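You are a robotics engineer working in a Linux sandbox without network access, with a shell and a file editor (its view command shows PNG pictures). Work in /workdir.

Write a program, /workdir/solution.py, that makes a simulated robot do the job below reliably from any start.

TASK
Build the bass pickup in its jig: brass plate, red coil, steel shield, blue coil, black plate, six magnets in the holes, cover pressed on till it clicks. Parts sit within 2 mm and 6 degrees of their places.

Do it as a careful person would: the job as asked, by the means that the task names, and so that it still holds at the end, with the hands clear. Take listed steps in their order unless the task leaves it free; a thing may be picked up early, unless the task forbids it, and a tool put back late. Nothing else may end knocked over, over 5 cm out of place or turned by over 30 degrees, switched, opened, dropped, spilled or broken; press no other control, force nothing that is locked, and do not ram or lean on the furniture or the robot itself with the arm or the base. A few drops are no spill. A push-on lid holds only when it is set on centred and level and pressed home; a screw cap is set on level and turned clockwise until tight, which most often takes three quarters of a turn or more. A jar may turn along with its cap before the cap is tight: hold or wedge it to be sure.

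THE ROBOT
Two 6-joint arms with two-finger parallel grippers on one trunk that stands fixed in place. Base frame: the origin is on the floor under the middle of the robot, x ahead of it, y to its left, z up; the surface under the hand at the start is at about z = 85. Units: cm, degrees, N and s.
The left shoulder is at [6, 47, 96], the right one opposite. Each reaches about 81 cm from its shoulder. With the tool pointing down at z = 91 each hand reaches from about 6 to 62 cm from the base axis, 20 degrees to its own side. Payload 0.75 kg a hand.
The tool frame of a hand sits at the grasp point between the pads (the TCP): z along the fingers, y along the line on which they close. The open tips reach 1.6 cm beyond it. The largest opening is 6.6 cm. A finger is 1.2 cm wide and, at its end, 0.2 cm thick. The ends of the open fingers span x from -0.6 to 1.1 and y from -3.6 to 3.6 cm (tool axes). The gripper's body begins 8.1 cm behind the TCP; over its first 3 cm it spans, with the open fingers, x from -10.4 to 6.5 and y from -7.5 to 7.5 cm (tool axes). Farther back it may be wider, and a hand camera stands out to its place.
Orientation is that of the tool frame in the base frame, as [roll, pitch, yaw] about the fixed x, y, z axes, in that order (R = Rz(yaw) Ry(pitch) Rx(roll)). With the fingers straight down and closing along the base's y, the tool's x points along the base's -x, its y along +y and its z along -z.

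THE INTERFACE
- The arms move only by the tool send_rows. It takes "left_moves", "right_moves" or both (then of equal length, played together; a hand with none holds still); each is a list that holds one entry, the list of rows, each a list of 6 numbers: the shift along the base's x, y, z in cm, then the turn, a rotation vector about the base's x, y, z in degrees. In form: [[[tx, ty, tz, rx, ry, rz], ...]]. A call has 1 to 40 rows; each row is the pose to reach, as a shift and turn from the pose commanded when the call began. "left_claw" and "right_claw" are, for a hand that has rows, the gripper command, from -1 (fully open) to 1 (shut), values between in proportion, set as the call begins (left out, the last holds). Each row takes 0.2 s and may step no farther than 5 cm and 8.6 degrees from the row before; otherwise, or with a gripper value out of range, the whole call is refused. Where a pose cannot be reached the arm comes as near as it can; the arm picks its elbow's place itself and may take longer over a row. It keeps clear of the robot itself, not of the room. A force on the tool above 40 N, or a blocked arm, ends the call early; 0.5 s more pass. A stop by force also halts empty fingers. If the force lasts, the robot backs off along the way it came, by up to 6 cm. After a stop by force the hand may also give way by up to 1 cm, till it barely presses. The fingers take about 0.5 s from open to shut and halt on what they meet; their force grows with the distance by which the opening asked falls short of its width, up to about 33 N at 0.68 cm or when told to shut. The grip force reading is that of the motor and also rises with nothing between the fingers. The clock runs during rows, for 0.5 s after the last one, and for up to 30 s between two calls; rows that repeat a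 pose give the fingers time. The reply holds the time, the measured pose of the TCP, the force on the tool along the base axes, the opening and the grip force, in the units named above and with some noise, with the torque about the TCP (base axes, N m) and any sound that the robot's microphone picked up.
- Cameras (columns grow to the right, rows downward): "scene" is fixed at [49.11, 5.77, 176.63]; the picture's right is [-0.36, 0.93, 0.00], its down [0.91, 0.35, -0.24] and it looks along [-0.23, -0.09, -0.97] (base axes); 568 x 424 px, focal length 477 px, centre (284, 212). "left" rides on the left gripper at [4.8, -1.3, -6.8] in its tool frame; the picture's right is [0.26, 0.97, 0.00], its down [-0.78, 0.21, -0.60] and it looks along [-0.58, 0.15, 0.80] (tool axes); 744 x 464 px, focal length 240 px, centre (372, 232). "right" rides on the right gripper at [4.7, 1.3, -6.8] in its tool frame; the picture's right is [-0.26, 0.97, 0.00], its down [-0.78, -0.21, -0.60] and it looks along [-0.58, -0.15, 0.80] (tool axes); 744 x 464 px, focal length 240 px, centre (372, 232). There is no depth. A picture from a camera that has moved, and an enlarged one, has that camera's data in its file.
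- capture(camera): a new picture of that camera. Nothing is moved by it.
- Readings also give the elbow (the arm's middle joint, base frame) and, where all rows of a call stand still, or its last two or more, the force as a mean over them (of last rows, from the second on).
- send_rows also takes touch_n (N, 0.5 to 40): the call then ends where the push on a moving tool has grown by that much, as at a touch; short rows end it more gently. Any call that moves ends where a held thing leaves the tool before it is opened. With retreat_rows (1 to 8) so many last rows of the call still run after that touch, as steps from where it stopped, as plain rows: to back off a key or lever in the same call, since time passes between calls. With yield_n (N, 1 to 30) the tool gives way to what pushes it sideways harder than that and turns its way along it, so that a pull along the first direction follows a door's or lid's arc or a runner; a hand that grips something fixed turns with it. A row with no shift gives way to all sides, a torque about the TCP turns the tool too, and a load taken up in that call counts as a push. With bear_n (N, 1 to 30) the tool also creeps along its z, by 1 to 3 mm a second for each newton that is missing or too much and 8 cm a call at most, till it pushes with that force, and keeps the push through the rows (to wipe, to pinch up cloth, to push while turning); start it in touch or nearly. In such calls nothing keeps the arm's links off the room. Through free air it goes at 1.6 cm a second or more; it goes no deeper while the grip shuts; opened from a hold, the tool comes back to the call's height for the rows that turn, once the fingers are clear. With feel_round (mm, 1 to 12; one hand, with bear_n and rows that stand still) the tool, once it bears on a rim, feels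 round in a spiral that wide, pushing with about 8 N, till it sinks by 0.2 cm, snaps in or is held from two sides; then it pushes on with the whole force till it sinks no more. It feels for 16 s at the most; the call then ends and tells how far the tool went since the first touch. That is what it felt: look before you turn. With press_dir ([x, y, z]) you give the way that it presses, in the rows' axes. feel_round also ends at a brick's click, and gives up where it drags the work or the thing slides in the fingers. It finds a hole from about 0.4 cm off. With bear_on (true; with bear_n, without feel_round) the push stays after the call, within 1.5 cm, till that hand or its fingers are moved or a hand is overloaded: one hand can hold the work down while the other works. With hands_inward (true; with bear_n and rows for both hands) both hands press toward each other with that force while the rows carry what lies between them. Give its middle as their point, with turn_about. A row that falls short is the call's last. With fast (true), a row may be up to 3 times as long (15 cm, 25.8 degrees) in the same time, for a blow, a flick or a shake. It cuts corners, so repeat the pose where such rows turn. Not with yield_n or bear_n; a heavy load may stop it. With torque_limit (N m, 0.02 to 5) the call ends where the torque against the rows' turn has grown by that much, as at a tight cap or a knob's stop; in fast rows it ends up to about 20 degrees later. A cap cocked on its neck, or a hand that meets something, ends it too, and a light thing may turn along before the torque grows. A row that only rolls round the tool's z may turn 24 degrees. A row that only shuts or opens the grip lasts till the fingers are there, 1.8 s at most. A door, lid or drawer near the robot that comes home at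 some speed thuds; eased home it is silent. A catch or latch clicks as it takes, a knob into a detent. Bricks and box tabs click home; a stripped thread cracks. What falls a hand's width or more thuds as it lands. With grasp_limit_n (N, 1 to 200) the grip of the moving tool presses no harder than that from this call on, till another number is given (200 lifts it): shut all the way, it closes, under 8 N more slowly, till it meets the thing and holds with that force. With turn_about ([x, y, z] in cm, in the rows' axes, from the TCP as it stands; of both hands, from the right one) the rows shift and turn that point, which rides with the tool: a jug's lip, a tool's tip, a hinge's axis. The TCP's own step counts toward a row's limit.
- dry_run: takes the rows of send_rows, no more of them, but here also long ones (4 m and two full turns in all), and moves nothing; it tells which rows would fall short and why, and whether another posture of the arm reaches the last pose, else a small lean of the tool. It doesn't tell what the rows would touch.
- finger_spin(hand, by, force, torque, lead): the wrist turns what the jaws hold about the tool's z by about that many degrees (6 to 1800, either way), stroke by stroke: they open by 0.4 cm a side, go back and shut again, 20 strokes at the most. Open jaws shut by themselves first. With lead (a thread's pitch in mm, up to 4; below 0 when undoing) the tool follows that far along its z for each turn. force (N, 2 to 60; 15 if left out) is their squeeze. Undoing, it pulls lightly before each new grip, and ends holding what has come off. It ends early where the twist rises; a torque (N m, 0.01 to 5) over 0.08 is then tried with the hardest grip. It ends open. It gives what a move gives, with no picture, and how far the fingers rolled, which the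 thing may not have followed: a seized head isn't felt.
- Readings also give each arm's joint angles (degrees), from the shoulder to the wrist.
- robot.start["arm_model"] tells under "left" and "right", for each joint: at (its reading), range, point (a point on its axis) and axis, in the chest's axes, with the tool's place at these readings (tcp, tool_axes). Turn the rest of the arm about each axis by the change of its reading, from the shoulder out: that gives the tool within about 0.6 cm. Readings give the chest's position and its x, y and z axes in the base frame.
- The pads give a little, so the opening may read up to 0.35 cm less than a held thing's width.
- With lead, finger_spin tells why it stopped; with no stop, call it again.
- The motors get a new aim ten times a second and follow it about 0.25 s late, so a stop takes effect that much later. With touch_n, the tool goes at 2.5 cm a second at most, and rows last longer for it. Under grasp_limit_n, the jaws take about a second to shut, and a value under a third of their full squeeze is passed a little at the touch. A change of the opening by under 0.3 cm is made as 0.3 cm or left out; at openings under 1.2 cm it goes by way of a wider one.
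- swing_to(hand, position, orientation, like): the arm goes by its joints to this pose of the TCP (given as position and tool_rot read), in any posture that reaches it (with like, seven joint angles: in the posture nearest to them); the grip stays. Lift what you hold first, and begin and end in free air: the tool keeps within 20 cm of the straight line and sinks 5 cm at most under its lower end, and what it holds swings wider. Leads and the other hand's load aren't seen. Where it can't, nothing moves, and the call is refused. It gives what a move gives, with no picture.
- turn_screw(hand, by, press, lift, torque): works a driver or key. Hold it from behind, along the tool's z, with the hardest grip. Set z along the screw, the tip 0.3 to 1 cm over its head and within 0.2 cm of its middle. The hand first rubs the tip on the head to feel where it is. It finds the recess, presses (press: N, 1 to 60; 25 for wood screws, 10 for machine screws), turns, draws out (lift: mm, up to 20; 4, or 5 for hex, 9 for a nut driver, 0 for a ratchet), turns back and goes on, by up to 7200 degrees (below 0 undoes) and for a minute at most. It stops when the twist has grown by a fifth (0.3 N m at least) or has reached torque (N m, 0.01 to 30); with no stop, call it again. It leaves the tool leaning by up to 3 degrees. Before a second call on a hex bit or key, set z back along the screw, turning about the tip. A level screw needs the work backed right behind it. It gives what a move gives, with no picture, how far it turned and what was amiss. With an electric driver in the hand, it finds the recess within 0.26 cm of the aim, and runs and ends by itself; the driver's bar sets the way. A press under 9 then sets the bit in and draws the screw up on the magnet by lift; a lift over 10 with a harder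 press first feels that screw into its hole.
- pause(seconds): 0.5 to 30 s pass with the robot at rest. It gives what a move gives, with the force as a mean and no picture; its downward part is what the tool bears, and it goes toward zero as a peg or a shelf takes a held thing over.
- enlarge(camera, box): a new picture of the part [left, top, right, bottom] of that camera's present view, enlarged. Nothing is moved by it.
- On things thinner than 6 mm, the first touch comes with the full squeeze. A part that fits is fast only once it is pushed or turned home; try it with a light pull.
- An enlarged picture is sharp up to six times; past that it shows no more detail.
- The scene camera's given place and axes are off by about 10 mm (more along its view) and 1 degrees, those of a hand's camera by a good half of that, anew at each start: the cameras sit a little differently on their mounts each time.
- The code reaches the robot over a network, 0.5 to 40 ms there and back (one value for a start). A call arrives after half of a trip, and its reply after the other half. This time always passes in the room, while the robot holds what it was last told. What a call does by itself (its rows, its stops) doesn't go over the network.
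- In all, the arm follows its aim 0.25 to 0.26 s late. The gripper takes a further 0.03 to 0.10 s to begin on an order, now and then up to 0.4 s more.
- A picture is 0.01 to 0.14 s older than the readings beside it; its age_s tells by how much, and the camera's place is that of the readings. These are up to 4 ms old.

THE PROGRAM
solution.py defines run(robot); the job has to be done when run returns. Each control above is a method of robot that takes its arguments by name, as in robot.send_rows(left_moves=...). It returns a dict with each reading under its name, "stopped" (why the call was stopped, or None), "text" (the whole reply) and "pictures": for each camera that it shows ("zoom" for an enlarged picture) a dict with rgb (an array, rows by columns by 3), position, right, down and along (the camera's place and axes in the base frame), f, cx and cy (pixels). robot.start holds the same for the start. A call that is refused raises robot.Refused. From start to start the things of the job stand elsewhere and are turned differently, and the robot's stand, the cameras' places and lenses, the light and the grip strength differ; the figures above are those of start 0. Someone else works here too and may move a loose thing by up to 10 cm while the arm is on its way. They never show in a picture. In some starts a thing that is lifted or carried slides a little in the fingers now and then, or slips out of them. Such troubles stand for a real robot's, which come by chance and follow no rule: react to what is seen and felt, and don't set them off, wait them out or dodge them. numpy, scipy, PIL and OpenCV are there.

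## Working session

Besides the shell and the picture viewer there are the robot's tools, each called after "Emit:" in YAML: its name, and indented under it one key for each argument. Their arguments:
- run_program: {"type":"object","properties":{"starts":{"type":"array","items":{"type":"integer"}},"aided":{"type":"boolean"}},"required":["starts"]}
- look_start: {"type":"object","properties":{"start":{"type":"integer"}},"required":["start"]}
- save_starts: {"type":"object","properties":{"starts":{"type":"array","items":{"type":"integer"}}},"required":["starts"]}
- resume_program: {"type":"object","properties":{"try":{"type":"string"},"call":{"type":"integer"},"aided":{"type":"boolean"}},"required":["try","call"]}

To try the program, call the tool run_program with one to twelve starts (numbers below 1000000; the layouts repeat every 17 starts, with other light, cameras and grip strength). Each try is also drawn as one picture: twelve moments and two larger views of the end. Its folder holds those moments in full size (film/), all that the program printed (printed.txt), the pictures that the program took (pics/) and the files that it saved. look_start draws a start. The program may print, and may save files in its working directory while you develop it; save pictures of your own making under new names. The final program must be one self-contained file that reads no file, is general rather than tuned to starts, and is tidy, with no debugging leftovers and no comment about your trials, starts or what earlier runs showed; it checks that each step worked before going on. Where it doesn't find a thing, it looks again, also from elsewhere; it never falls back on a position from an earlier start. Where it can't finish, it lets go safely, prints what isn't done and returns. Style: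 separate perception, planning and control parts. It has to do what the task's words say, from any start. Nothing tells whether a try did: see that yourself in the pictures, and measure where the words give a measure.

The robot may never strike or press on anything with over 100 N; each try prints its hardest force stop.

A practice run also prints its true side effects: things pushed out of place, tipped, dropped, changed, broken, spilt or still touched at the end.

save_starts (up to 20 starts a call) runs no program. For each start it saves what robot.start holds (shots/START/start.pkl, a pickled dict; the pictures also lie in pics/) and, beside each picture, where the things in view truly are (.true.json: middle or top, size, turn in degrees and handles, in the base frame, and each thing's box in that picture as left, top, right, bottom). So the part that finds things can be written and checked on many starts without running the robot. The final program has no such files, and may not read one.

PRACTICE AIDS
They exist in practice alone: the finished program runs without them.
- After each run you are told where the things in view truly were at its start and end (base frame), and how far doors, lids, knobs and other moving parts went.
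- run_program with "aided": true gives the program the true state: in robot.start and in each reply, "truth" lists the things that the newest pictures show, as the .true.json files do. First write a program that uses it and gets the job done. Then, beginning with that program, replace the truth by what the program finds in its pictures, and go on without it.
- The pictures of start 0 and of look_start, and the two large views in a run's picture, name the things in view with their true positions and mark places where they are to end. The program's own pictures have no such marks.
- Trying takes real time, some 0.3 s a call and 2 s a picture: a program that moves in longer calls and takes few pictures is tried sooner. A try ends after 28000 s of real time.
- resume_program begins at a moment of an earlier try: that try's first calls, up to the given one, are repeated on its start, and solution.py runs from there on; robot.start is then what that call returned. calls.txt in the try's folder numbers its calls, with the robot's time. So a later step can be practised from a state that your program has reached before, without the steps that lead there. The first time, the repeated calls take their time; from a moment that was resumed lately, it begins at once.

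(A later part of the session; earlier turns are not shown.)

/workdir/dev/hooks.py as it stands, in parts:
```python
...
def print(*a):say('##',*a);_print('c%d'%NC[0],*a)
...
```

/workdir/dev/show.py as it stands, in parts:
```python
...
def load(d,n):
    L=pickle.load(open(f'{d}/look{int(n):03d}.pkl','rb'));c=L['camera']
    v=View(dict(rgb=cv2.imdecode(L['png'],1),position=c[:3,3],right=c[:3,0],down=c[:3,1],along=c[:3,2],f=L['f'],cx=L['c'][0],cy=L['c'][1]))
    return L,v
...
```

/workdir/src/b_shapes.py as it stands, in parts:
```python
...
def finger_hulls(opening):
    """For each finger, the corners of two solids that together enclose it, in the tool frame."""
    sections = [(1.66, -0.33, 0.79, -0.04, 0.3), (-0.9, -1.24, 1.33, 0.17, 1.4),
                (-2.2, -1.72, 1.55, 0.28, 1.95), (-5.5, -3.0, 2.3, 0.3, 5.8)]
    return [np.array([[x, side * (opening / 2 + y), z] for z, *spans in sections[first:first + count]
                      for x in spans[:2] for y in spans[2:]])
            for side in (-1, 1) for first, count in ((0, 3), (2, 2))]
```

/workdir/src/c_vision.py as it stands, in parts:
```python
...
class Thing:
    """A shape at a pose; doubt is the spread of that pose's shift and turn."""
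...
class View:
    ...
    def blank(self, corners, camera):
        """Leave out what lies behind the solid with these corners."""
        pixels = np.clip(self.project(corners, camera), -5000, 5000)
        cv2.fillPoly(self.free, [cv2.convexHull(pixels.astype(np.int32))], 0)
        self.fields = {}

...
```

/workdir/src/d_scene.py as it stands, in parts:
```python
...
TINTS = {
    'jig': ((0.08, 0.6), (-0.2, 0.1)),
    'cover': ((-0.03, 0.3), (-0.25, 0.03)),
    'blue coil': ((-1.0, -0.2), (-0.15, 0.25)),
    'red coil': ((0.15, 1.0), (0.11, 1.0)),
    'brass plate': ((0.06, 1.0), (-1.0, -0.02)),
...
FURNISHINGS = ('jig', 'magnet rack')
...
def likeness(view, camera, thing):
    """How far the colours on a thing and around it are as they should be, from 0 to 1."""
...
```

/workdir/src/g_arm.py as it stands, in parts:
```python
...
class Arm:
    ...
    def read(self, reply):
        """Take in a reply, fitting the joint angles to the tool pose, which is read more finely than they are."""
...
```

```bash
cd /workdir && cat src/d_scene.py src/f_plan.py
```

```text
# ======================================================================================
# Perception, part 2: finding a thing anywhere on the bench, by its outline and colour.
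# ======================================================================================

PLAN_CORNER, PLAN_SIZE, PLAN_SCALE = np.array([14.0, -52.0]), np.array([58, 100]), 4
# The ranges of warmth (red over blue) and rosiness (red and blue over green) of each top, in the order of search.
TINTS = {
    'jig': ((0.08, 0.6), (-0.2, 0.1)),
    'cover': ((-0.03, 0.3), (-0.25, 0.03)),
    'blue coil': ((-1.0, -0.2), (-0.15, 0.25)),
    'red coil': ((0.15, 1.0), (0.11, 1.0)),
    'brass plate': ((0.06, 1.0), (-1.0, -0.02)),
    'black plate': ((-0.15, 0.25), (-0.11, 0.09)),
    'steel shield': ((-0.15, 0.25), (-0.11, 0.09)),
    'magnet rack': ((0.1, 0.6), (-0.15, 0.15)),
}
FURNISHINGS = ('jig', 'magnet rack')
GREYS = ('black plate', 'steel shield')  # alike but for their brightness
LOOKALIKES = (*GREYS, 'red coil', 'blue coil')


def plan_of(view, camera, height):
    """The edges in the level plane at that height, as if seen from straight above."""
    cells = np.mgrid[:PLAN_SIZE[0] * PLAN_SCALE, :PLAN_SIZE[1] * PLAN_SCALE].T
    pixels = view.project(np.dstack([PLAN_CORNER + cells / PLAN_SCALE, np.full(cells.shape[:2], height)]), camera)
    shown = cv2.erode(view.shows(pixels).astype(np.uint8), np.ones((3, 3), np.uint8))
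    return edge_field(edge_contrast(view.sample(view.rgb, pixels)) * shown[..., None], 0.6)


def candidates(view, camera, shape, foot, count=12):
    """The level poses at which the shape's top edges match best, each with its score."""
    edges = shape.edges[(shape.edges[:, [5, 11]] == 0).all(axis=1) & (np.abs(shape.edges[:, 10] - 1) < 0.5)]
    lengthwise = np.abs(edges[:, 3]) > 0.9999
    weights = np.where(lengthwise, 0.4 / lengthwise.sum(), 0.6 / np.sum(~lengthwise))[:, None]
    half = int(np.hypot(edges[:, 0], edges[:, 1]).max() * PLAN_SCALE) + 2
    plan = np.pad(plan_of(view, camera, foot + np.median(edges[:, 2])), ((half, half), (half, half), (0, 0)))
    yaws, scores = np.arange(0, 180, 110 // max(half, 25)), []
    for yaw in yaws:
        rotation = turn([0, 0, yaw])[:2, :2]
        cells = np.round(edges[:, :2] @ rotation.T * PLAN_SCALE).astype(int) + half
        template = np.zeros((2 * half + 1, 2 * half + 1, 2), np.float32)
        np.add.at(template, (cells[:, 1], cells[:, 0]), weights * doubled(edges[:, 6:8] @ rotation.T))
        scores.append(cv2.matchTemplate(plan, template, cv2.TM_CCORR))
    best, turned, found = np.max(scores, axis=0), np.argmax(scores, axis=0), []
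    for _ in range(count):
        _, score, _, (column, row) = cv2.minMaxLoc(best)
        place = PLAN_CORNER + np.array([column, row]) / PLAN_SCALE
        found.append((score, flat_pose([*place, foot], yaws[turned[row, column]])))
        cv2.circle(best, (column, row), int(2.5 * PLAN_SCALE), -1, -1)
    return found


def colours_along(view, camera, thing, across):
    """Warmth, rosiness and brightness along two lines, that far to each side of the thing's middle."""
    length, height = thing.shape.size[0], thing.shape.blocks[0][1][2]
    points = [[x, side * across, height] for x in np.linspace(-0.4, 0.4, 16) * length for side in (-1, 1)]
    pixels = view.project(apply(thing.frame, points), camera)
    red, green, blue = view.sample(view.rgb, pixels[None])[0, view.shows(pixels)].astype(float).T
    light = np.max([red, green, blue], axis=0)
    return (red - blue) / (light + 40), (red - 2 * green + blue) / (light + 40), light


def paleness(view, camera, frame, height):
    """How much bluer light comes from a magnet-sized spot over the frame than from around it."""
    circle = np.array([turn([0, 0, angle])[0] for angle in range(0, 360, 30)])
    blues = []
    for radius in (0.2, 0.95):
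        pixels = view.project(apply(frame, radius * circle + [0, 0, height]), camera)
        blues.append(view.sample(view.rgb, pixels[None])[0, view.shows(pixels), 2] + 10.0)
    return np.median(blues[0]) / np.median(blues[1]) if min(map(len, blues)) >= 6 else 1.0


def socket_shows(view, camera, socket):
    """Whether there is a magnet's pale top or a dark hole."""
    return paleness(view, camera, socket, MAGNET_LENGTH) > 1.2 or paleness(view, camera, socket, 0.9) < 0.65


def likeness(view, camera, thing):
    """How far the colours on a thing and around it are as they should be, from 0 to 1."""
    warmth, rosiness, _ = colours_along(view, camera, thing, 0.97)
    if len(warmth) < 8:
        return 0.0
    (coldest, warmest), (greenest, rosiest) = TINTS[thing.name]
    share = np.mean((coldest < warmth) & (warmth < warmest) & (greenest < rosiness) & (rosiness < rosiest))
    if thing.name == 'jig':
        around = colours_along(view, camera, thing, thing.shape.size[1] / 2 + 0.8)[0]
        share *= 0.3 + 0.7 * np.mean(np.r_[around < np.median(warmth) - 0.1, 1])
    if thing.name == 'magnet rack':
        share *= np.mean([socket_shows(view, camera, thing.frame @ pose(socket)) for socket in SOCKETS])
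    return share


def miscoloured(view, camera, thing):
    """Whether the colours on a thing are rather those of something else with the same outline."""
    if thing.name == 'magnet':
        return paleness(view, camera, thing.frame, MAGNET_LENGTH) < 0.85
    if thing.name not in LOOKALIKES:
        return False
    likenesses = {name: likeness(view, camera, Thing(name, thing.frame, shape=thing.shape)) for name in LOOKALIKES}
    return max(likenesses.values()) > likenesses[thing.name] + 0.3


def convincing(view, camera, thing):
    """Whether the edges and the colours in a close view bear out a thing that was fitted to it."""
    support, alike = (0.75, 0.45) if thing.name in FURNISHINGS else (0.6, 0.3)  # plain outlines are easily mistaken
    return thing.seen > 100 and thing.support > support and likeness(view, camera, thing) > alike


def brightness(sights, thing):
    """How bright a thing's top is beside the whole picture, over the views that show it."""
    shares = [colours_along(view, camera, thing, 0.97)[2] / view.rgb.mean() for view, camera in sights]
    return np.median(np.concatenate(shares))


def covers(thing, point, margin=0.0):
    """Whether the point lies over or under the thing."""
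    return bool(np.all(np.abs(apply(inverse(thing.frame), point)[:2]) < thing.shape.size[:2] / 2 + margin))


def side_by_side(thing, other):
    relative = inverse(other.frame) @ thing.frame
    return abs(relative[0, 3]) < 2.5 and abs(relative[1, 3]) < 34 and abs(wrap(yaw_of(relative), 180)) < 10


def rests_of(name):
    """The heights at which a thing may lie, the likeliest first."""
    return (BENCH,) if name in FURNISHINGS else (BENCH + RAIL_TOP, BENCH)


def search(view, camera, name, foot, taken):
    """What looks most like the named thing, lying level at that height and on nothing taken."""
    best, least = None, 0.2
    for score, frame in candidates(view, camera, SHAPES[name], foot):
        thing = Thing(name, frame, (0.3, 0.3, 0, 0, 0, 2))
        if any(side_by_side(thing, other) for other in taken if not {name, other.name} & set(FURNISHINGS)):
            score *= 1.5  # parts most likely still lie in a row in their rack
        if score > least and not any(covers(other, frame[:3, 3], 1.0) for other in taken):
            thing = fit([view], camera, spread(np.zeros(6)), [thing], reaches=(2, 1.5)).things[0]
            score *= likeness(view, camera, thing)
            if score > least:
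                best, least = thing, score
    return best


def count_holes(view, camera, thing, others):
    """A row of holes also matches whole holes farther along; gives the fit that the thing's ends bear out too."""
    if thing.name not in (*LOOKALIKES, 'cover') or thing.seen < 350:
        return thing
    shifted = [Thing(thing.name, thing.frame @ pose([count * PITCH, 0, 0]), RELEASED) for count in (-3, -2, -1, 1, 2, 3)]
    best = max((fit([view], camera, spread(np.zeros(6)), [option], others).things[0] for option in shifted),
               key=lambda option: option.support * (option.seen > 0.5 * thing.seen))
    return best if best.support > max(0.72, thing.support + 0.07) else thing


def search_nearby(view, camera, name, frames, others):
    """The best fit of a thing near any of the frames; the first of them, and lying level, is the likeliest."""
    best = None
    for doubt in [ROUGH] + [ASTRAY] * (name not in FURNISHINGS):
        for frame in frames:
            found = count_holes(view, camera, place_thing(view, camera, Thing(name, frame, doubt), others), others)
            found.doubt = doubt
            if best is None or found.shown and found.support > best.support + 0.08 and found.frame[2, 3] > BENCH - 0.2:
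                best = found
    return best


def search_closely(view, camera, name, known, feet):
    """The named thing, lying at about one of these heights, if a close view leaves no doubt of it."""
    guesses = [search(view, camera, name, foot, known) for foot in feet]
    best = search_nearby(view, camera, name, [guess.frame for guess in guesses if guess], known)
    return best if best and convincing(view, camera, best) and (best.doubt is ROUGH or best.support > 0.7) else None


# ======================================================================================
# Planning: how to hold each thing so that one arm can both take it and set it down.
# ======================================================================================

# Distances of the wrist from the shoulder. In a strained arm the joints' friction reads as an overload.
COMFORTABLE, STRAINED, FARTHEST = 56.0, 57.3, 59.3
WRIST = np.array([0, 0, -20.0])  # in the tool frame
TIP = np.array([0.23, 0, 1.7])   # the middle of the fingertips, in the tool frame
TIP_HALF_WIDTH = 0.48


@dataclass
class Handling:
    """Heights of a thing's underside above its seat, and where the fingertips take it."""
    level: float      # of the seat above the jig's top
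    entry: float      # where it meets the fences, the pins or the holes
    release: float    # where it is let go
    tips: float       # of the fingertips above its underside
    leeway: float     # how far it may be off sideways as it enters
    proud: float = 0.24  # where it counts as seated


HANDLING = {
    'brass plate': Handling(0.0, FENCE, 0.04, 0.15, 0.03),
    'red coil': Handling(0.5, 2.4, 0.1, 0.3, 0.05),
    'steel shield': Handling(1.5, 1.4, 0.25, -0.15, 0.05),
    'blue coil': Handling(1.7, 1.2, 0.1, 0.3, 0.05),
    'black plate': Handling(2.7, 0.2, 0.08, -0.12, 0.035),
    'magnet': Handling(0.5, 2.4, 1.4, 2.0, 0.05),
    'cover': Handling(0.5, 2.4, 0.4, 1.2, 0.06, proud=0.6),
}


@dataclass
class Grip:
    side: str
    hold: np.ndarray  # the tool's pose in the thing's frame
    take_yaw: float   # the thing looks the same turned by these, where it lies and where it goes
    seat_yaw: float
    cost: float


def pointing_down(position, yaw=0.0, tilt=0.0):
    """A tool pose with the fingers down, their tips swung by the tilt toward the yaw's direction."""
    return pose(position, turn([0, 0, yaw]) @ turn([0, -tilt, 0]) @ np.diag([-1.0, 1, -1]))


def tips_at(position, yaw=0.0, tilt=0.0):
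    """The same, with the fingertips' lowest corner at the position's height."""
    return raised(pointing_down(position, yaw, tilt), TIP_HALF_WIDTH * np.sin(np.radians(tilt))) @ pose(-TIP)


def spun(frame, yaw):
    return frame @ flat_pose((0, 0, 0), yaw)


def outward_yaw(frame, shoulder, round_thing):
    """The turn that leaves a thing looking the same and its x pointing most nearly away from the shoulder."""
    away = frame[:2, 3] - shoulder[:2]
    yaw = wrap(np.degrees(np.arctan2(away[1], away[0])) - yaw_of(frame))
    return yaw if round_thing else 180.0 * (abs(yaw) > 90)


def stretch(tool, shoulder):
    return norm(apply(raised(tool, 0.5), WRIST) - shoulder)


def plan_grip(frames, spots, shoulders, round_thing):
    """The arm and the least tilted hold, with the fingertips at one of the spots, that reach the frames."""
    grips = []
    for side, shoulder in shoulders.items():
        yaws = [outward_yaw(frame, shoulder, round_thing) for frame in frames]
        for tilt in range(10 * round_thing, 41, 2):
            for spot in spots:
                hold = tips_at(spot, 0, tilt)
                reach = max(stretch(spun(frame, yaw) @ hold, shoulder) for frame, yaw in zip(frames, yaws))
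                if reach < FARTHEST:
                    cost = (tilt + max(0, tilt - 30) - 4 * spot[0] + 0.1 * reach
                            + 8 * max(0.0, reach - COMFORTABLE) + 40 * max(0.0, reach - STRAINED))
                    grips.append(Grip(side, hold, yaws[0], yaws[-1], cost))
    if not grips:
        raise Trouble('it is out of reach')
    return min(grips, key=lambda grip: grip.cost)


def plan_transfer(thing, seat, shoulders):
    magnet = thing.name == 'magnet'
    tips = max(HANDLING[thing.name].tips, BENCH - thing.frame[2, 3])
    spots = [(-back, 0, tips) for back in ([0.0] if magnet else [1.5, 2.0, 2.5])]
    return plan_grip([thing.frame, seat], spots, shoulders, magnet)


def plan_vantages(things):
    """Hands and poses from which to look over the bench; the first four show the middle of it."""
    x, y = np.median([thing.frame[:2, 3] for thing in things], axis=0) if things else (48.0, 0.0)
    places = [('left', -13, 4, 17), ('left', -9, 4, 12), ('right', -13, -6, 17), ('right', -9, -6, 12),
              ('right', -7, -20, 16), ('right', -20, -16, 18), ('right', -4, -8, 16),
              ('left', -7, 16, 16), ('left', -20, 10, 18), ('left', -4, 4, 16)]
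    return [(side, pointing_down([x + ahead, y + aside, BENCH + height], 0, 10))
            for side, ahead, aside, height in places]


def plan_sighting(seat, handling, side):
    """Where to hold a thing so that the camera sees past it to its seat; side 1 is away from the robot."""
    aside = raised(seat, max(handling.entry + 3.0, 4.0))
    return aside @ pose([-3.0, 4.0 * side * np.sign(seat[0, 1]), 0])


def plan_inspections(seat, grip):
    return [seat @ pose(offset) @ grip.hold for offset in ((0, 0, 5), (-3, 3, 6), (-3, -3, 6))]


def plan_return(origin, taken_with, held, shoulder):
    """How to lay a held thing back: level, unless it has turned so far in the fingers that this strains the arm."""
    if stretch(origin @ inverse(held.frame), shoulder) < max(STRAINED, stretch(taken_with, shoulder)) + 0.3:
        return origin
    leaning = pose(origin[:3, 3], (taken_with @ held.frame)[:3, :3])
    return raised(leaning, -end_heights(leaning, held.shape, origin).min())


def release_height(held, handling):
    """How near its seat a held thing can come, given that the fingertips may reach below it."""
    tips = apply(inverse(held.frame), TIP + np.outer([-1, 1], [TIP_HALF_WIDTH, 0, 0]))
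    return max(handling.release, 0.03 - tips[:, 2].min())


def skew(error):
    """How much a difference of two poses is turned; a lean counts for less than a turn about the upright."""
    return norm(error[3:] * [0.4, 0.4, 1])


def end_heights(frame, shape, seat):
    """How high above the seat the two ends of a shape at that pose are."""
    return apply(inverse(seat) @ frame, np.outer([1, -1], [shape.size[0] / 2, 0, 0]))[:, 2]
```

```bash
cd /workdir && cat src/g_arm.py; cat dev/hooks.py
```

```text
# ======================================================================================
# Control, part 1: one arm with soft, sticking joints and readings that are somewhat off.
# ======================================================================================

JOINTS = [0, 1, 3, 4, 5, 6]
# How far a joint's aim has to lead it before it slides, toward lower and toward higher angles.
PLAY = np.array([[-0.15, -1.45, -0.33, -0.1, -0.13, -0.18], [0.15, 0.9, 0.33, 0.1, 0.13, 0.18]])
# The torques read at the shoulder and the elbow at the two ends of their play.
SLIDING_TORQUE = {1: (4.9, -1.9), 2: (2.3, -1.4)}
FULL_OPENING = 6.6


class Kinematics:
    def __init__(self, model, chest):
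        self.zero = np.array(model['at'])[JOINTS]
        self.range = np.array(model['range'])[JOINTS]
        self.points = apply(chest, model['point'])[JOINTS]
        axes = np.array(model['axis'])[JOINTS] @ chest[:3, :3].T
        self.axes = axes / np.linalg.norm(axes, axis=1)[:, None]
        self.home = chest @ pose(model['tcp'], Rotation.from_matrix(np.array(model['tool_axes']).T).as_matrix())
        self.shoulder = self.points[1]

    def forward(self, joints):
        """The tool's pose, and its shift and turn for one degree of each joint."""
        frame, axes, points = np.eye(4), [], []
        for axis, point, angle in zip(self.axes, self.points, joints - self.zero):
            axes.append(frame[:3, :3] @ axis)
            points.append(apply(frame, point))
            rotation = turn(axis * angle)
            frame = frame @ pose(point - rotation @ point, rotation)
        frame = frame @ self.home
        return frame, np.c_[np.radians(np.cross(axes, frame[:3, 3] - np.array(points))), axes].T

    def solve(self, goal, joints):
        """The joint angles near the given ones that bring the tool to the goal, or None."""
        joints = np.array(joints, float)
        for _ in range(60):
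            frame, jacobian = self.forward(joints)
            error = difference(goal, frame)
            if norm(error) < 1e-3:
                return joints if np.all((joints > self.range[:, 0]) & (joints < self.range[:, 1])) else None
            step = np.linalg.solve(jacobian.T @ jacobian + 1e-6 * np.eye(6), jacobian.T @ error)
            joints += step / max(1, np.abs(step).max() / 15)
        return None


class Calibration:
    """Kalman filter for how the true tool pose differs from the one that is read.

    Its state holds an offset for each joint, a fixed shift, and a shift and turn that hold only nearby.
    """

    NEARBY = np.array([0.12, 0.12, 0.1, 0.5, 0.5, 0.4])
    UNKNOWN = np.r_[1.5, 0.6, 0.8, 3.0, 3.0, 3.0, 2.2, 2.2, 0.6, NEARBY]

    def __init__(self, kinematics):
        self.kinematics = kinematics
        self.state = np.zeros(15)
        self.covariance = spread(self.UNKNOWN)

    def tool(self, joints):
        frame, jacobian = self.kinematics.forward(joints + self.state[:6])
        return moved(frame, self.state[9:] + np.r_[self.state[6:9], 0, 0, 0]), jacobian

    def joints(self, tool, near):
        goal = moved(tool, -self.state[9:] - np.r_[self.state[6:9], 0, 0, 0])
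        joints = self.kinematics.solve(goal, near + self.state[:6])
        return None if joints is None else joints - self.state[:6]

    def travelled(self, joint_change):
        keep = np.r_[np.ones(9), np.full(6, np.exp(-norm(joint_change) / 60))]
        self.state *= keep
        self.covariance = self.covariance * np.outer(keep, keep)
        self.covariance[9:, 9:] += spread(self.NEARBY) * (1 - keep[-1] ** 2)

    def unsettle(self):
        self.covariance[9:, 9:] += spread(2 * self.NEARBY)

    def distrust(self):
        self.covariance += spread(self.UNKNOWN / 2)

    def camera(self, joints, mount):
        """The pose expected of a camera on the tool, its covariance, and its change with the state."""
        tool, jacobian = self.tool(joints)
        camera = tool @ mount
        lever = np.eye(6)
        lever[:3, 3:] = np.radians(np.cross(np.eye(3), camera[:3, 3] - tool[:3, 3])).T
        slopes = lever @ np.c_[jacobian, np.eye(6)[:, :3], np.eye(6)]
        return camera, slopes @ self.covariance @ slopes.T + spread(np.repeat([0.01, 0.05], 3)), slopes

    def learn(self, joints, mount, result):
        camera, covariance, slopes = self.camera(joints, mount)
        gain = self.covariance @ slopes.T @ np.linalg.inv(covariance)
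        for _ in range(2):
            self.state += gain @ difference(result.camera, camera)
            camera = self.tool(joints)[0] @ mount
        self.covariance -= gain @ (covariance - result.covariance) @ gain.T


class Arm:
    """Moves the true tool, making up for the play of the joints."""

    def __init__(self, robot, side):
        self.robot, self.side = robot, side
        chest = pose(robot.start['chest position'], np.array(robot.start['chest axes']).T)
        self.kinematics = Kinematics(robot.start['arm_model'][side], chest)
        self.calibration = Calibration(self.kinematics)
        self.read(robot.start)
        self.lead = np.zeros(6)  # where each joint's aim lies within its play
        self.strain = 0.0        # how much of the latest descent failed to come about

    @property
    def aim(self):
        return self.joints + self.lead

    @property
    def tool(self):
        return self.calibration.tool(self.joints)[0]

    @property
    def shoulder(self):
        return self.kinematics.shoulder + self.calibration.state[6:9]

    @property
    def blocked(self):
        return self.strain > 0.5

    def reading(self, name):
        return self.reply[f'{self.side}_{name}']

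    def read(self, reply):
        """Take in a reply, fitting the joint angles to the tool pose, which is read more finely than they are."""
        self.reply = reply
        self.opening = self.reading('opening')
        joints = np.array(self.reading('joint angles'))[JOINTS]
        rotation = Rotation.from_euler('xyz', self.reading('tool_rot'), degrees=True).as_matrix()
        frame, jacobian = self.kinematics.forward(joints)
        weights = np.repeat([8.0, 1.0], 3)
        weighted = weights[:, None] * jacobian
        error = weights * difference(pose(self.reading('position'), rotation), frame)
        self.joints = joints + np.linalg.solve(weighted.T @ weighted + 0.3 * np.eye(6), weighted.T @ error)

    def feel_lead(self):
        """Where the motors' torques plainly tell of another lead than the one reckoned, believe them."""
        frame, jacobian = self.kinematics.forward(self.joints)
        force = np.array(self.reading('force'))
        moment = self.reading('torque') + np.cross(frame[:3, :3] @ WRIST / 100, force)
        torques = jacobian.T @ np.r_[np.degrees(force) / 100, moment]
        for joint, ends in SLIDING_TORQUE.items():
            felt = np.interp(-torques[joint], -np.array(ends), PLAY[:, joint])
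            if abs(felt - self.lead[joint]) > 0.2 + 0.12 * np.ptp(PLAY[:, joint]):
                self.lead[joint] = felt

    def send(self, aims, opening=None, **options):
        """Run through the aims, given as joint angles."""
        before, pushed, origin = self.joints, aims[-1] - self.aim, self.kinematics.forward(self.aim)[0]
        rows = [difference(self.kinematics.forward(aim)[0], origin).tolist() for aim in aims]
        options[f'{self.side}_moves'] = [rows]
        if opening is not None:
            options[f'{self.side}_claw'] = float(np.clip(1 - 2 * opening / FULL_OPENING, -1, 1))
        try:
            self.read(self.robot.send_rows(**options))
        except self.robot.Refused as refusal:
            raise Trouble(f'a move was refused: {refusal}') from refusal
        slid = self.joints - before
        self.calibration.travelled(slid)
        self.lead = np.clip(self.lead + pushed - slid * ((np.abs(slid) < 0.1) | (slid * pushed < 0)), *PLAY)
        self.feel_lead()
        self.strain = 0.0
        if self.reply['stopped'] and 'bear_n' not in options:
            raise Trouble(f"the {self.side} hand was stopped: {self.reply['stopped']}")

    def nudge(self, steps, **options):
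        """Shift and turn the commanded pose by each of the steps, whatever the arm makes of it."""
        commanded = self.kinematics.forward(self.aim)[0]
        self.send([self.solve(moved(commanded, step), self.aim) for step in steps], **options)

    def solve(self, goal, near):
        joints = self.kinematics.solve(goal, near)
        if joints is None:
            raise Trouble(f'the {self.side} hand cannot get there')
        return joints

    def grip(self, opening, rows=3, **options):
        self.send([self.aim] * rows, opening, **options)

    def drawn_in(self, frame):
        """The tool pose, brought nearer to the shoulder if it would strain the arm more than it is now."""
        inward = self.shoulder - apply(frame, WRIST)
        limit = max(STRAINED, norm(self.shoulder - apply(self.tool, WRIST)))
        return moved(frame, max(0.0, 1 - limit / norm(inward)) * inward * [1, 1, 0])

    def path(self, goals, pace):
        """Joint angles along straight lines through the goals."""
        path, start = [self.joints], self.tool
        for goal in goals:
            change = difference(goal, start)
            count = int(np.ceil(max(norm(change[:3]) / pace, norm(change[3:]) / 6.5, 1e-6)))
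            for share in np.arange(1, count + 1) / count:
                joints = self.calibration.joints(self.drawn_in(moved(start, change * share)), path[-1])
                if joints is None:
                    raise Trouble(f'the {self.side} hand cannot get there')
                path.append(joints)
            start = goal
        return path

    def move(self, *goals, opening=None, pace=3.0):
        """Go through the goals, arriving within a millimetre or two once the arm's sag there is known."""
        path, aims, lead = self.path(goals, pace), [], self.lead
        for here, there in zip(path, path[1:]):
            change = there - here
            wanted = np.where(np.abs(change) > 0.04, np.where(change > 0, PLAY[1], PLAY[0]), lead)
            if abs(wanted[1] - lead[1]) > 0.5:
                aims.append(here + np.r_[lead[0], wanted[1], lead[2:]])
            lead = wanted
            aims.append(there + lead)
        aims.append(aims[-1])
        for first in range(0, len(aims), 40):
            self.send(aims[first:first + 40], opening)
        self.lead = lead
        self.feel_lead()

    def slide(self, point, goal, pace=0.5):
        """Bring a point of the tool to the goal by shifts alone, which the arm follows more finely than turns."""
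        joints, aim, lead, aims = self.joints, self.aim, self.lead, []
        start = apply(self.tool, point)
        count = int(np.ceil(norm(goal - start) / pace + 1e-6))
        for share in np.arange(1, count + 1) / count:
            tool, jacobian = self.calibration.tool(joints)
            response = jacobian[:3] + np.radians(np.cross(jacobian[3:].T, tool[:3, :3] @ point)).T
            wanted = start + share * (goal - start) - apply(tool, point)
            commanded, jacobian = self.kinematics.forward(aim)
            per_shift = np.linalg.inv(jacobian)[:, :3]
            shift = wanted.copy()
            for _ in range(80):
                strained = lead + per_shift @ shift
                shift += 0.4 * (wanted - response @ (strained - np.clip(strained, *PLAY)))
            after = self.solve(moved(commanded, shift), aim)
            strained = lead + after - aim
            aim, lead = after, np.clip(strained, *PLAY)
            joints = joints + strained - lead
            aims.append(aim)
        strain, drop = self.strain, start[2] - goal[2]
        self.send(aims + [aim])
        sunk = start[2] - apply(self.tool, point)[2]
        if drop > -0.5 and (sunk < 0.6 * drop or drop < 0.1):
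            self.strain = max(0.0, strain + drop - sunk)


# ---- dev hooks ----
import pickle,os,time,re
np.set_printoptions(precision=2,suppress=True,linewidth=220)
LOG=[];NL=[0];TRUTH=[None];NC=[0];OUT=open('trace.txt','w');SUM=[]
def say(*a):OUT.write(' '.join(str(x) for x in a)+'\n');OUT.flush()
_print=print
def print(*a):say('##',*a);_print('c%d'%NC[0],*a)
_look=Eye.look
def look(self,things,focus=(),**k):
    pre=dict(loose=[t.loose for t in things],things=[(t.name,t.frame,t.doubt) for t in things],focus=[things.index(f) for f in focus if f in things],held=self.held and (self.held.name,self.held.frame,self.held.doubt),state=self.arm.calibration.state.copy(),cov=self.arm.calibration.covariance.copy(),mount=self.mount,side=self.arm.side,opening=self.arm.opening)
    was=self.arm.tool
    ok=_look(self,things,focus,**k);NL[0]+=1
    a=self.arm
    s='  L%d c%d %s ok=%d d=%s'%(NL[0],NC[0],a.side[0],ok,difference(a.tool,was))
    s+=' '+' '.join('%s:%d/%d'%(t.name[:3],t.seen,100*t.support) for t in things if t.seen>100 and(t.support<.6 or t.name=='jig' or t.name=='black plate' and not t.loose) or t in focus)
    if self.held:s+=' held %d/%d %s'%(self.held.seen,100*self.held.support,difference(self.held.frame,pre['held'][1]))
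    for t in focus:
        if t in things:s+=' moved %s'%difference(t.frame,pre['things'][things.index(t)][1])
    say(s)
    v=self.view
    pre.update(q=a.joints,n=NL[0],png=cv2.imencode('.png',v.rgb)[1],camera=v.camera,f=v.focal,c=v.centre,post=[(t.name,t.frame) for t in things],sup=[(t.seen,t.support) for t in things],postheld=self.held and self.held.frame,tool=a.tool,truth=TRUTH[0])
    pickle.dump(pre,open('look%03d.pkl'%NL[0],'wb'))
    return ok
Eye.look=look
_lc=Eye.look_closer
def lc(self,thing,*a):
    f=thing.frame;_lc(self,thing,*a);say('  closer',thing.name,'%d/%d'%(thing.seen,100*thing.support),difference(thing.frame,f))
Eye.look_closer=lc
_send=Arm.send
def send(self,aims,opening=None,**o):
    b=(self.aim.copy(),self.joints.copy(),self.lead.copy())
    try:_send(self,aims,opening,**o)
    finally:
        LOG.append(dict(side=self.side,before=b,aims=np.array(aims),q=self.joints,lead=self.lead,f=self.reading('force'),m=self.reading('torque'),t=self.reply['time'],text=self.reply['text'],c=NC[0]))
        x='|'.join(l for l in self.reply['text'].split('\n') if not l.startswith(('left_','right_','chest','time','left joints allow','right joints allow')))
        x=re.sub(r'stops so far: \d+, the hardest at \d+ N\|?','',x)
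        if x or o:say('  !! c%d'%NC[0],o.get('bear_n',''),self.reply['stopped'],x)
        if opening==0:say('  shut: opening %.2f force %.1f'%(self.opening,self.reading('grasp_force')))
Arm.send=send
def _steer(name):
    f=getattr(Hand,name)
    def g(self,local,goal,*a,**k):
        n=len(LOG);f(self,local,goal,*a,**k);say('  '+name,*a[:1],'n=%d'%(len(LOG)-n),difference(goal,self.arm.tool@local),'B'*int(self.arm.blocked))
    setattr(Hand,name,g)
_steer('settle');_steer('sink')
def _wrap(C,name,res=False):
    f=getattr(C,name)
    def g(self,*a,**k):
        if not res:say('==',name,*[x.name if isinstance(x,Thing) else '%s tilt %.0f'%(x.side,180-lean_of(x.hold)) if isinstance(x,Grip) else '' for x in a],'c%d t=%d'%(NC[0],LOG[-1]['t']))
        r=f(self,*a,**k)
        if res:say('=>',name,r,difference(a[0].frame,a[1]) if name=='inspect' else '')
        if name=='take':SUM.append(' '+a[0].name[:3]+':')
        if name=='enter':SUM.append('x' if r.max()>=.25 else 'o')
        if name=='wiggle':SUM.append('w')
        if name=='inspect' and not r:SUM.append('!')
        return r
    setattr(C,name,g)
for n in('take','insert','press','wiggle','put_back'):_wrap(Hand,n)
_wrap(Job,'survey');_wrap(Hand,'enter',True);_wrap(Job,'inspect',True)
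_con=Stock.conclude
def con(self,sights):
    say('  unproven',self.unproven,'views',len(sights));_con(self,sights)
    say('  stock',' '.join('%s%s'%(t.name[:3],t.frame[:3,3].round(1)) for t in self.named.values()),[round(brightness(sights,self.named[n]),2) for n in GREYS if n in self.named])
Stock.conclude=con
class Proxy:
    def __init__(s,r):s.r=r;s.start=r.start;s.Refused=r.Refused
    def __getattr__(s,n):
        def f(**k):
            o=getattr(s.r,n)(**k);NC[0]+=1
            if n=='capture':
                TRUTH[0]=o.get('truth')
                if NC[0]<3:say(list(o))
            return o
        return f
_run=run
def run(robot):
    try:_run(Proxy(robot))
    finally:pickle.dump(LOG,open('log.pkl','wb'));_print(''.join(SUM))
```

```bash
cd /workdir && ls runs | tail -20 && cat dev/x_move.py && d=$(ls -d runs/*026*88* | head -1) && echo $d && ls $d | head -5 && grep -n "##\|== take\|survey\|ok=0\|closer" $d/trace.txt | head -80
```

```text
024_start80
024_start81
024_start82
024_start83
024_start84
024_start85
024_start86
024_start87
025_start88
025_start89
025_start90
025_start91
025_start92
025_start93
025_start94
025_start95
026_start88
026_start89
026_start96
026_start97

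# ---- experiment: make the beliefs wrong, as if things had been moved ----
import random
_inst=Job.install;N=[0];RNG=[None]
def _shift(things,d,yaw):
    c=np.mean([t.frame[:3,3] for t in things],axis=0);M=pose(c+[*d,0],turn([0,0,yaw]))@pose(-c)
    for t in things:t.frame=M@t.frame
    say('SHIFT',[t.name for t in things],d,yaw);SUM.append(' [M]')
def _install(self,name,along):
    S=self.stock
    if RNG[0] is None:RNG[0]=random.Random(int(1e4*abs(self.hands['left'].arm.joints.sum())));self.locate(name)
    R=RNG[0];k=13-len(self.to_do)
    if k>=N[0]:
        N[0]=k+1;d=R.uniform(1.5,8)*turn([0,0,R.uniform(0,360)])[0,:2];yaw=R.uniform(-20,20)
        parts=[t for t in S.named.values() if t.name not in FURNISHINGS]
        if k==0:_shift(parts,R.choice([np.array([0,6.4]),np.array([0,-6.4]),d]),R.choice([0,0,yaw/2]))
        if k==2:_shift(parts,R.choice([np.array([0,6.2]),d]),R.choice([0,yaw/2]))
        if k==3:_shift([S.named[name]],d,yaw)
        if k in(5,7):_shift([S.named['magnet rack']]+S.magnets,R.choice([d,d,np.array([0,4.]),np.array([0,-4.])]),R.choice([0,yaw]))
    _inst(self,name,along)
Job.install=_install
runs/026_start88
calls.txt
film
film.png
log.pkl
look001.pkl
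2:== survey c12 t=12
10:== take brass plate left tilt 0 c23 t=42
11:  L5 c25 l ok=0 d=[0. 0. 0. 0. 0. 0.] cov:576/22 blu:1222/12 red:1190/40 bra:770/31 bla:492/21 moved [0. 0. 0. 0. 0. 0.]
12:  closer brass plate 706/54 [-0.02  0.16 -1.41  4.66 -0.05  0.92]
14:  L6 c28 l ok=0 d=[0. 0. 0. 0. 0. 0.] cov:425/8 blu:1035/12 bra:908/54 bla:512/24 moved [0. 0. 0. 0. 0. 0.]
15:  closer brass plate 908/54 [0. 0. 0. 0. 0. 0.]
20:## Trying again, as the fingers do not get down beside the brass plate.
21:== take brass plate left tilt 0 c42 t=72
22:  L7 c44 l ok=0 d=[0. 0. 0. 0. 0. 0.] cov:561/21 blu:1367/13 red:1037/50 bra:619/48 bla:452/23 moved [0. 0. 0. 0. 0. 0.]
23:  closer brass plate 619/48 [0. 0. 0. 0. 0. 0.]
24:## Trying again, as the brass plate is not where it was.
25:== survey c44 t=73
32:== take brass plate left tilt 12 c56 t=136
56:  closer brass plate 983/63 [0. 0. 0. 0. 0. 0.]
58:== take red coil right tilt 24 c97 t=196
81:== take steel shield right tilt 24 c127 t=235
82:  L27 c129 r ok=0 d=[0. 0. 0. 0. 0. 0.] bla:562/26 ste:617/19 moved [0. 0. 0. 0. 0. 0.]
83:  closer steel shield 617/19 [0. 0. 0. 0. 0. 0.]
84:## Trying again, as the steel shield is not where it was.
85:== survey c129 t=239
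92:== take steel shield right tilt 24 c140 t=269
115:== take blue coil left tilt 4 c173 t=333
137:== take black plate right tilt 30 c208 t=379
160:== take magnet left tilt 28 c240 t=423
161:  L53 c242 l ok=0 d=[0. 0. 0. 0. 0. 0.] mag:475/11 mag:162/67 mag:145/31 moved [-0.78  1.5  -0.   -0.   -0.    0.01]
162:  closer magnet 162/67 [0. 0. 0. 0. 0. 0.]
164:  L54 c245 l ok=0 d=[0. 0. 0. 0. 0. 0.] mag:377/6 mag:163/70 mag:128/27 moved [0. 0. 0. 0. 0. 0.]
165:  closer magnet 133/80 [-0.1  -0.02 -0.08 -0.4  -0.29  0.01]
183:== take magnet left tilt 28 c267 t=458
184:  L59 c269 l ok=0 d=[0. 0. 0. 0. 0. 0.] mag:500/6 mag:130/19 moved [0. 0. 0. 0. 0. 0.]
185:  closer magnet 130/19 [0. 0. 0. 0. 0. 0.]
186:## Trying again, as the magnet is not where it was.
187:== survey c269 t=461
194:== take magnet left tilt 20 c281 t=494
196:  closer magnet 106/70 [-0.12  0.05 -0.51  0.3   0.16 -0.  ]
197:## Trying again, as the magnet is not where it was.
198:== take magnet left tilt 26 c283 t=499
200:  closer magnet 127/54 [0. 0. 0. 0. 0. 0.]
229:== take magnet right tilt 26 c324 t=547
230:  L74 c326 r ok=0 d=[0. 0. 0. 0. 0. 0.] mag:552/10 mag:133/21 mag:123/79 mag:183/4 mag:156/9 moved [ 0.22 -1.64 -0.    0.   -0.   -0.04]
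232:  L75 c329 r ok=0 d=[0. 0. 0. 0. 0. 0.] mag:680/11 mag:153/11 mag:143/78 mag:230/6 mag:192/10 moved [0. 0. 0. 0. 0. 0.]
290:== take magnet right tilt 24 c405 t=640
291:  L95 c407 r ok=0 d=[0. 0. 0. 0. 0. 0.] mag:582/9 mag:105/26 mag:131/6 mag:113/22 moved [0. 0. 0. 0. 0. 0.]
292:  closer magnet 113/22 [0. 0. 0. 0. 0. 0.]
293:## Trying again, as the magnet is not where it was.
294:== survey c407 t=643
301:== take magnet right tilt 24 c418 t=668
303:  closer magnet 123/41 [-0.42 -1.44 -0.    0.   -0.   -0.  ]
304:## Trying again, as the magnet is not where it was.
305:== take magnet right tilt 24 c420 t=672
307:  closer magnet 120/74 [0. 0. 0. 0. 0. 0.]
310:  closer magnet 141/72 [0. 0. 0. 0. 0. 0.]
328:== take magnet right tilt 20 c447 t=707
330:  closer magnet 107/73 [0. 0. 0. 0. 0. 0.]
333:  closer magnet 138/73 [0. 0. 0. 0. 0. 0.]
352:== take magnet right tilt 16 c480 t=746
354:  closer magnet 101/74 [0. 0. 0. 0. 0. 0.]
374:== take cover left tilt 0 c510 t=785
401:## The pickup is built.
```

```bash
cd /workdir && cat dev/show.py dev/replay.py dev/tru.py dev/common.py
```

```text
# usage: show.py rundir n n n ... [crop=x0,y0,x1,y1] [s=scale] [raw]
exec(open('dev/common.py').read());exec(src('a','b','c','d','e'))
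def load(d,n):
    L=pickle.load(open(f'{d}/look{int(n):03d}.pkl','rb'));c=L['camera']
    v=View(dict(rgb=cv2.imdecode(L['png'],1),position=c[:3,3],right=c[:3,0],down=c[:3,1],along=c[:3,2],f=L['f'],cx=L['c'][0],cy=L['c'][1]))
    return L,v
if __name__=='__main__' and len(sys.argv)>2:
    d=sys.argv[1];ims=[];opt=dict(a.split('=') for a in sys.argv[2:] if '=' in a);s=int(opt.get('s',1))
    x0,y0,x1,y1=map(int,opt.get('crop','0,0,744,464').split(','))
    for n in [a for a in sys.argv[2:] if a.isdigit()]:
        L,v=load(d,n);cam=L['tool']@L['mount']
        for h in finger_hulls(L['opening']):v.blank(h,L['mount'])
        W=[Thing(a,f) for a,f in L['post']]
        if 'raw' in sys.argv: im=cv2.resize(v.rgb,None,fx=s,fy=s,interpolation=cv2.INTER_CUBIC)
        else:
            if L['held']:
                h=Thing(L['held'][0],L['tool']@L['postheld']);ih=draw(v,cam,[h],s=s)
                for c in block_corners(h):v.blank(c,cam)
            im=draw(v,cam,W,s=s)
            if L['held']:m=np.any(ih!=draw(v,cam,[],s=s),axis=2);im[m]=ih[m]
        im=np.ascontiguousarray(im[y0*s:y1*s,x0*s:x1*s]);cv2.putText(im,n,(4,16),0,.6,(255,255,0),2);ims.append(im)
    save(ims,'dev/a.png',int(opt.get('cols',2)))
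# replay.py rundir first last [carry]: rerun Eye.look on saved looks
import sys;_a=sys.argv;sys.argv=_a[:1]
exec(open('dev/show.py').read());exec(src('f','g'));sys.argv=_a
np.set_printoptions(precision=2,suppress=True,linewidth=220)
class Rb:pass
rb=Rb();rb.start=pickle.load(open('shots/0/start.pkl','rb'))
arms={s:Arm(rb,s) for s in('left','right')};eyes={s:Eye(rb,arms[s]) for s in arms}
def replay(d,n,things=None,fresh=True):
    L,v=load(d,n);a=arms[L['side']];e=eyes[L['side']]
    if fresh:a.calibration.state=L['state'].copy();a.calibration.covariance=L['cov'].copy()
    else:a.calibration.travelled(L['q']-a.joints)
    a.joints=L['q'];a.opening=L['opening'];e.mount=L['mount']
    e.held=L['held'] and Thing(*L['held'])
    if things is None:
        things=[Thing(*t) for t in L['things']]
        for t,l in zip(things,L.get('loose',[True]*99)):t.loose=l and (t.name!='jig' or n<5)
    def cap():e.view=v;return v
    e.capture=cap;was=[t.frame for t in things];t0=time.time()
    ok=e.look(things,[things[i] for i in L['focus']])
    print(n,ok,'%.1fs'%(time.time()-t0),' '.join('%s:%d/%d'%(t.name[:3],t.seen,100*t.support)+(str(difference(t.frame,w)[[0,1,5]]) if norm(difference(t.frame,w)[:3])>.3 else '') for t,w in zip(things,was) if t.seen>60))
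    return things,e
if __name__=='__main__' and len(sys.argv)>3:
    things=None;done=set()
    for n in range(int(sys.argv[2]),int(sys.argv[3])+1):
        s=load(sys.argv[1],n)[0]['side'];c='carry' in sys.argv
        things,e=replay(sys.argv[1],n,things if c else None,not c or s not in done);done.add(s)
# tru.py rundir name: truth of a thing at each look when it changes
import sys,pickle,glob
last=None
for f in sorted(glob.glob(sys.argv[1]+'/look*.pkl')):
    L=pickle.load(open(f,'rb'))
    r=[(t['centre'],t['yaw']) for t in (L['truth'] or []) if sys.argv[2] in t['name']]
    if r and r!=last:print(L['n'],r);last=r
import sys,pickle,json,time,glob
def src(*names):
    return '\n'.join(open(f).read() for n in names for f in sorted(glob.glob('/workdir/src/%s*.py'%n)))
def draw(view,camera,things,blockers=(),s=2,gamma=1):
    im=cv2.resize((255*(view.rgb/255.)**gamma).astype(np.uint8),None,fx=s,fy=s,interpolation=cv2.INTER_CUBIC)
    for t in things:
        e=visible_edges(view,camera,t,list(things)+list(blockers))
        if not len(e[0]): continue
        pts,off,w,_=measure(view,camera,t.frame,e,2)
        for p,o,ww in zip(view.project(pts,camera),off,w/e[2]):
            c=(0,255,0) if abs(o)<1 and ww>.3 else (255,0,255)
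            cv2.circle(im,(int((p[0]*s-.5)*16),int((p[1]*s-.5)*16)),12,c,-1,cv2.LINE_AA,4)
    return im
def save(ims,fn,cols=2):
    h=max(i.shape[0] for i in ims);w=max(i.shape[1] for i in ims)
    ims=[np.pad(i,((0,h-i.shape[0]),(0,w-i.shape[1]),(0,0))) for i in ims]
    ims+= [0*ims[0]]*(-len(ims)%cols)
    cv2.imwrite(fn,np.vstack([np.hstack(ims[k:k+cols]) for k in range(0,len(ims),cols)])[:,:,::-1])
def truth(i):
    T={}
    for c in ['scene','left','right']:
        for t in json.load(open(f'/workdir/shots/{i}/pics/000_{c}.true.json'))['things']: T[(t['name'],tuple(t['centre']))]=t
    out=[]
    for t in T.values():
        n={'pole magnet':'magnet','pickup cover':'cover','pickup parts rack':'parts rack'}.get(t['name'],t['name'])
        if n in SHAPES: out.append(Thing(n,flat_pose([t['centre'][0],t['centre'][1],t['foot_top_z'][0]],t['yaw'])))
    return out
def truth_of(lst):
    out=[]
    for t in lst:
        n={'pole magnet':'magnet','pickup cover':'cover','pickup parts rack':'parts rack'}.get(t['name'],t['name'])
        if n in SHAPES: out.append(Thing(n,flat_pose([t['centre'][0],t['centre'][1],t['foot_top_z'][0]],t['yaw'])))
    return out
def compare(things,T):
    "similarity fit of estimate to truth"
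    P=[(t,min((u for u in T if u.name==t.name or {u.name,t.name}=={'black plate','steel shield'}),key=lambda u:norm(u.frame[:2,3]-t.frame[:2,3]))) for t in things if t.name!='magnet' and any(u.name==t.name for u in T)]
    P=[(t,u) for t,u in P if norm(u.frame[:2,3]-t.frame[:2,3])<5.5]
    a=np.array([complex(*t.frame[:2,3]) for t,u in P]);b=np.array([complex(*u.frame[:2,3]) for t,u in P])
    k=np.vdot(b-b.mean(),a-a.mean())/np.vdot(b-b.mean(),b-b.mean());r=a-a.mean()-k*(b-b.mean())
    return 'scale %.3f yaw %.1f shift (%.1f %.1f) res '%(abs(k),np.angle(k,deg=True),(a-b).mean().real,(a-b).mean().imag)+' '.join('%s(%.2f %.2f)'%(t.name[:3],x.real,x.imag) for (t,u),x in zip(P,r))
```

```bash
cd /workdir && grep -c "ok=0" runs/0{19,20,21,22,24}_*/trace.txt | grep -v ":0" ; grep "ok=0" runs/0{19,20,21,22,24}_*/trace.txt | cut -c1-220 | head -40
cat > dev/an43.py <<'EOF'
import sys;_a=sys.argv;sys.argv=_a[:1]
exec(open('dev/show.py').read());sys.argv=_a
R={}
for d in sorted(glob.glob('runs/02[1246]_start*')):
    for f in sorted(glob.glob(d+'/look*.pkl')):
        L=pickle.load(open(f,'rb'))
        if not L['focus']:continue
        i=L['focus'][0];name=L['things'][i][0]
        if name not in('brass plate','cover'):continue
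        L,v=load(d,L['n']);cam=L['tool']@L['mount']
        for h in finger_hulls(L['opening']):v.blank(h,L['mount'])
        t=Thing(name,L['post'][i][1])
        lk={n:likeness(v,cam,Thing(n,t.frame,shape=t.shape)) for n in TINTS if n not in FURNISHINGS}
        R.setdefault(name,[]).append((lk[name],max(lk.values()),L['sup'][i][1],d[5:],L['n']))
for n,r in R.items():
    r.sort();print(n,len(r))
    for x in r[:14]:print('  %.2f %.2f sup %.2f %s L%d'%x)
EOF
python dev/an43.py
```

```text
runs/019_start50/trace.txt:1
runs/019_start52/trace.txt:1
runs/024_start80/trace.txt:15
runs/024_start87/trace.txt:1
runs/019_start50/trace.txt:  L53 c247 r ok=0 d=[ 0.  0.  0.  0. -0.  0.]  held 900/96 [ 0.   -0.01  0.01 -0.02  0.01 -0.02]
runs/019_start52/trace.txt:  L107 c512 l ok=0 d=[ 0.  0.  0.  0. -0.  0.]  held 855/78 [-0.06 -0.01  0.03  0.27  0.12 -0.28]
runs/024_start80/trace.txt:  L85 c402 r ok=0 d=[ 0.  0.  0. -0. -0. -0.] 
runs/024_start80/trace.txt:  L87 c406 r ok=0 d=[ 0.  0.  0. -0. -0. -0.] 
runs/024_start80/trace.txt:  L88 c409 l ok=0 d=[ 0.  0.  0. -0. -0. -0.] jig:146/88 cov:562/45
runs/024_start80/trace.txt:  L95 c426 r ok=0 d=[ 0.  0.  0. -0.  0.  0.] 
runs/024_start80/trace.txt:  L97 c430 r ok=0 d=[ 0.  0.  0.  0.  0. -0.] 
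runs/024_start80/trace.txt:  L98 c433 l ok=0 d=[ 0.  0.  0.  0. -0.  0.] jig:130/94 cov:561/46
runs/024_start80/trace.txt:  L100 c437 l ok=0 d=[ 0.  0.  0. -0. -0. -0.] jig:179/95 cov:577/32
runs/024_start80/trace.txt:  L105 c450 r ok=0 d=[ 0.  0.  0. -0.  0. -0.] 
runs/024_start80/trace.txt:  L107 c454 r ok=0 d=[ 0.  0.  0.  0. -0.  0.] 
runs/024_start80/trace.txt:  L108 c457 l ok=0 d=[ 0.  0.  0. -0. -0.  0.] jig:135/91 cov:562/45
runs/024_start80/trace.txt:  L110 c461 l ok=0 d=[ 0.  0.  0. -0. -0. -0.] jig:172/96 cov:548/37
runs/024_start80/trace.txt:  L115 c474 r ok=0 d=[ 0.  0.  0. -0. -0. -0.] 
runs/024_start80/trace.txt:  L117 c478 r ok=0 d=[ 0.  0.  0.  0.  0. -0.] 
runs/024_start80/trace.txt:  L118 c481 l ok=0 d=[0. 0. 0. 0. 0. 0.] jig:144/91 cov:556/46
runs/024_start80/trace.txt:  L120 c485 l ok=0 d=[ 0.  0.  0.  0. -0.  0.] jig:294/96 cov:817/37 bla:195/53 moved [0. 0. 0. 0. 0. 0.]
runs/024_start87/trace.txt:  L53 c260 l ok=0 d=[0. 0. 0. 0. 0. 0.] cov:867/14 moved [0. 0. 0. 0. 0. 0.]
brass plate 80
  0.00 0.81 sup 0.10 026_start89 L5
  0.00 0.88 sup 0.54 026_start88 L6
  0.00 0.91 sup 0.50 026_start97 L6
  0.00 0.94 sup 0.26 026_start97 L5
  0.00 0.94 sup 0.32 026_start88 L5
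  0.00 0.94 sup 0.49 026_start88 L7
  0.03 0.53 sup 0.34 026_start96 L5
  0.88 0.88 sup 0.74 024_start82 L18
  0.91 0.91 sup 0.68 021_start61 L13
  0.91 0.91 sup 0.71 021_start61 L8
  0.94 0.94 sup 0.73 021_start61 L6
  0.94 0.94 sup 0.73 021_start65 L11
  0.97 0.97 sup 0.64 026_start88 L19
  0.97 0.97 sup 0.65 021_start68 L6
cover 56
  0.50 0.72 sup 0.37 024_start80 L120
  0.56 0.72 sup 0.39 024_start80 L90
  0.78 1.00 sup 0.97 024_start87 L64
  0.84 1.00 sup 0.83 021_start65 L85
  0.88 1.00 sup 0.95 024_start84 L64
  0.94 0.94 sup 0.14 024_start87 L53
  1.00 1.00 sup 0.79 021_start61 L84
  1.00 1.00 sup 0.85 021_start68 L82
  1.00 1.00 sup 0.86 026_start88 L125
  1.00 1.00 sup 0.87 021_start61 L79
  1.00 1.00 sup 0.88 021_start62 L77
  1.00 1.00 sup 0.89 024_start85 L56
  1.00 1.00 sup 0.89 021_start67 L82
  1.00 1.00 sup 0.89 021_start61 L78
```

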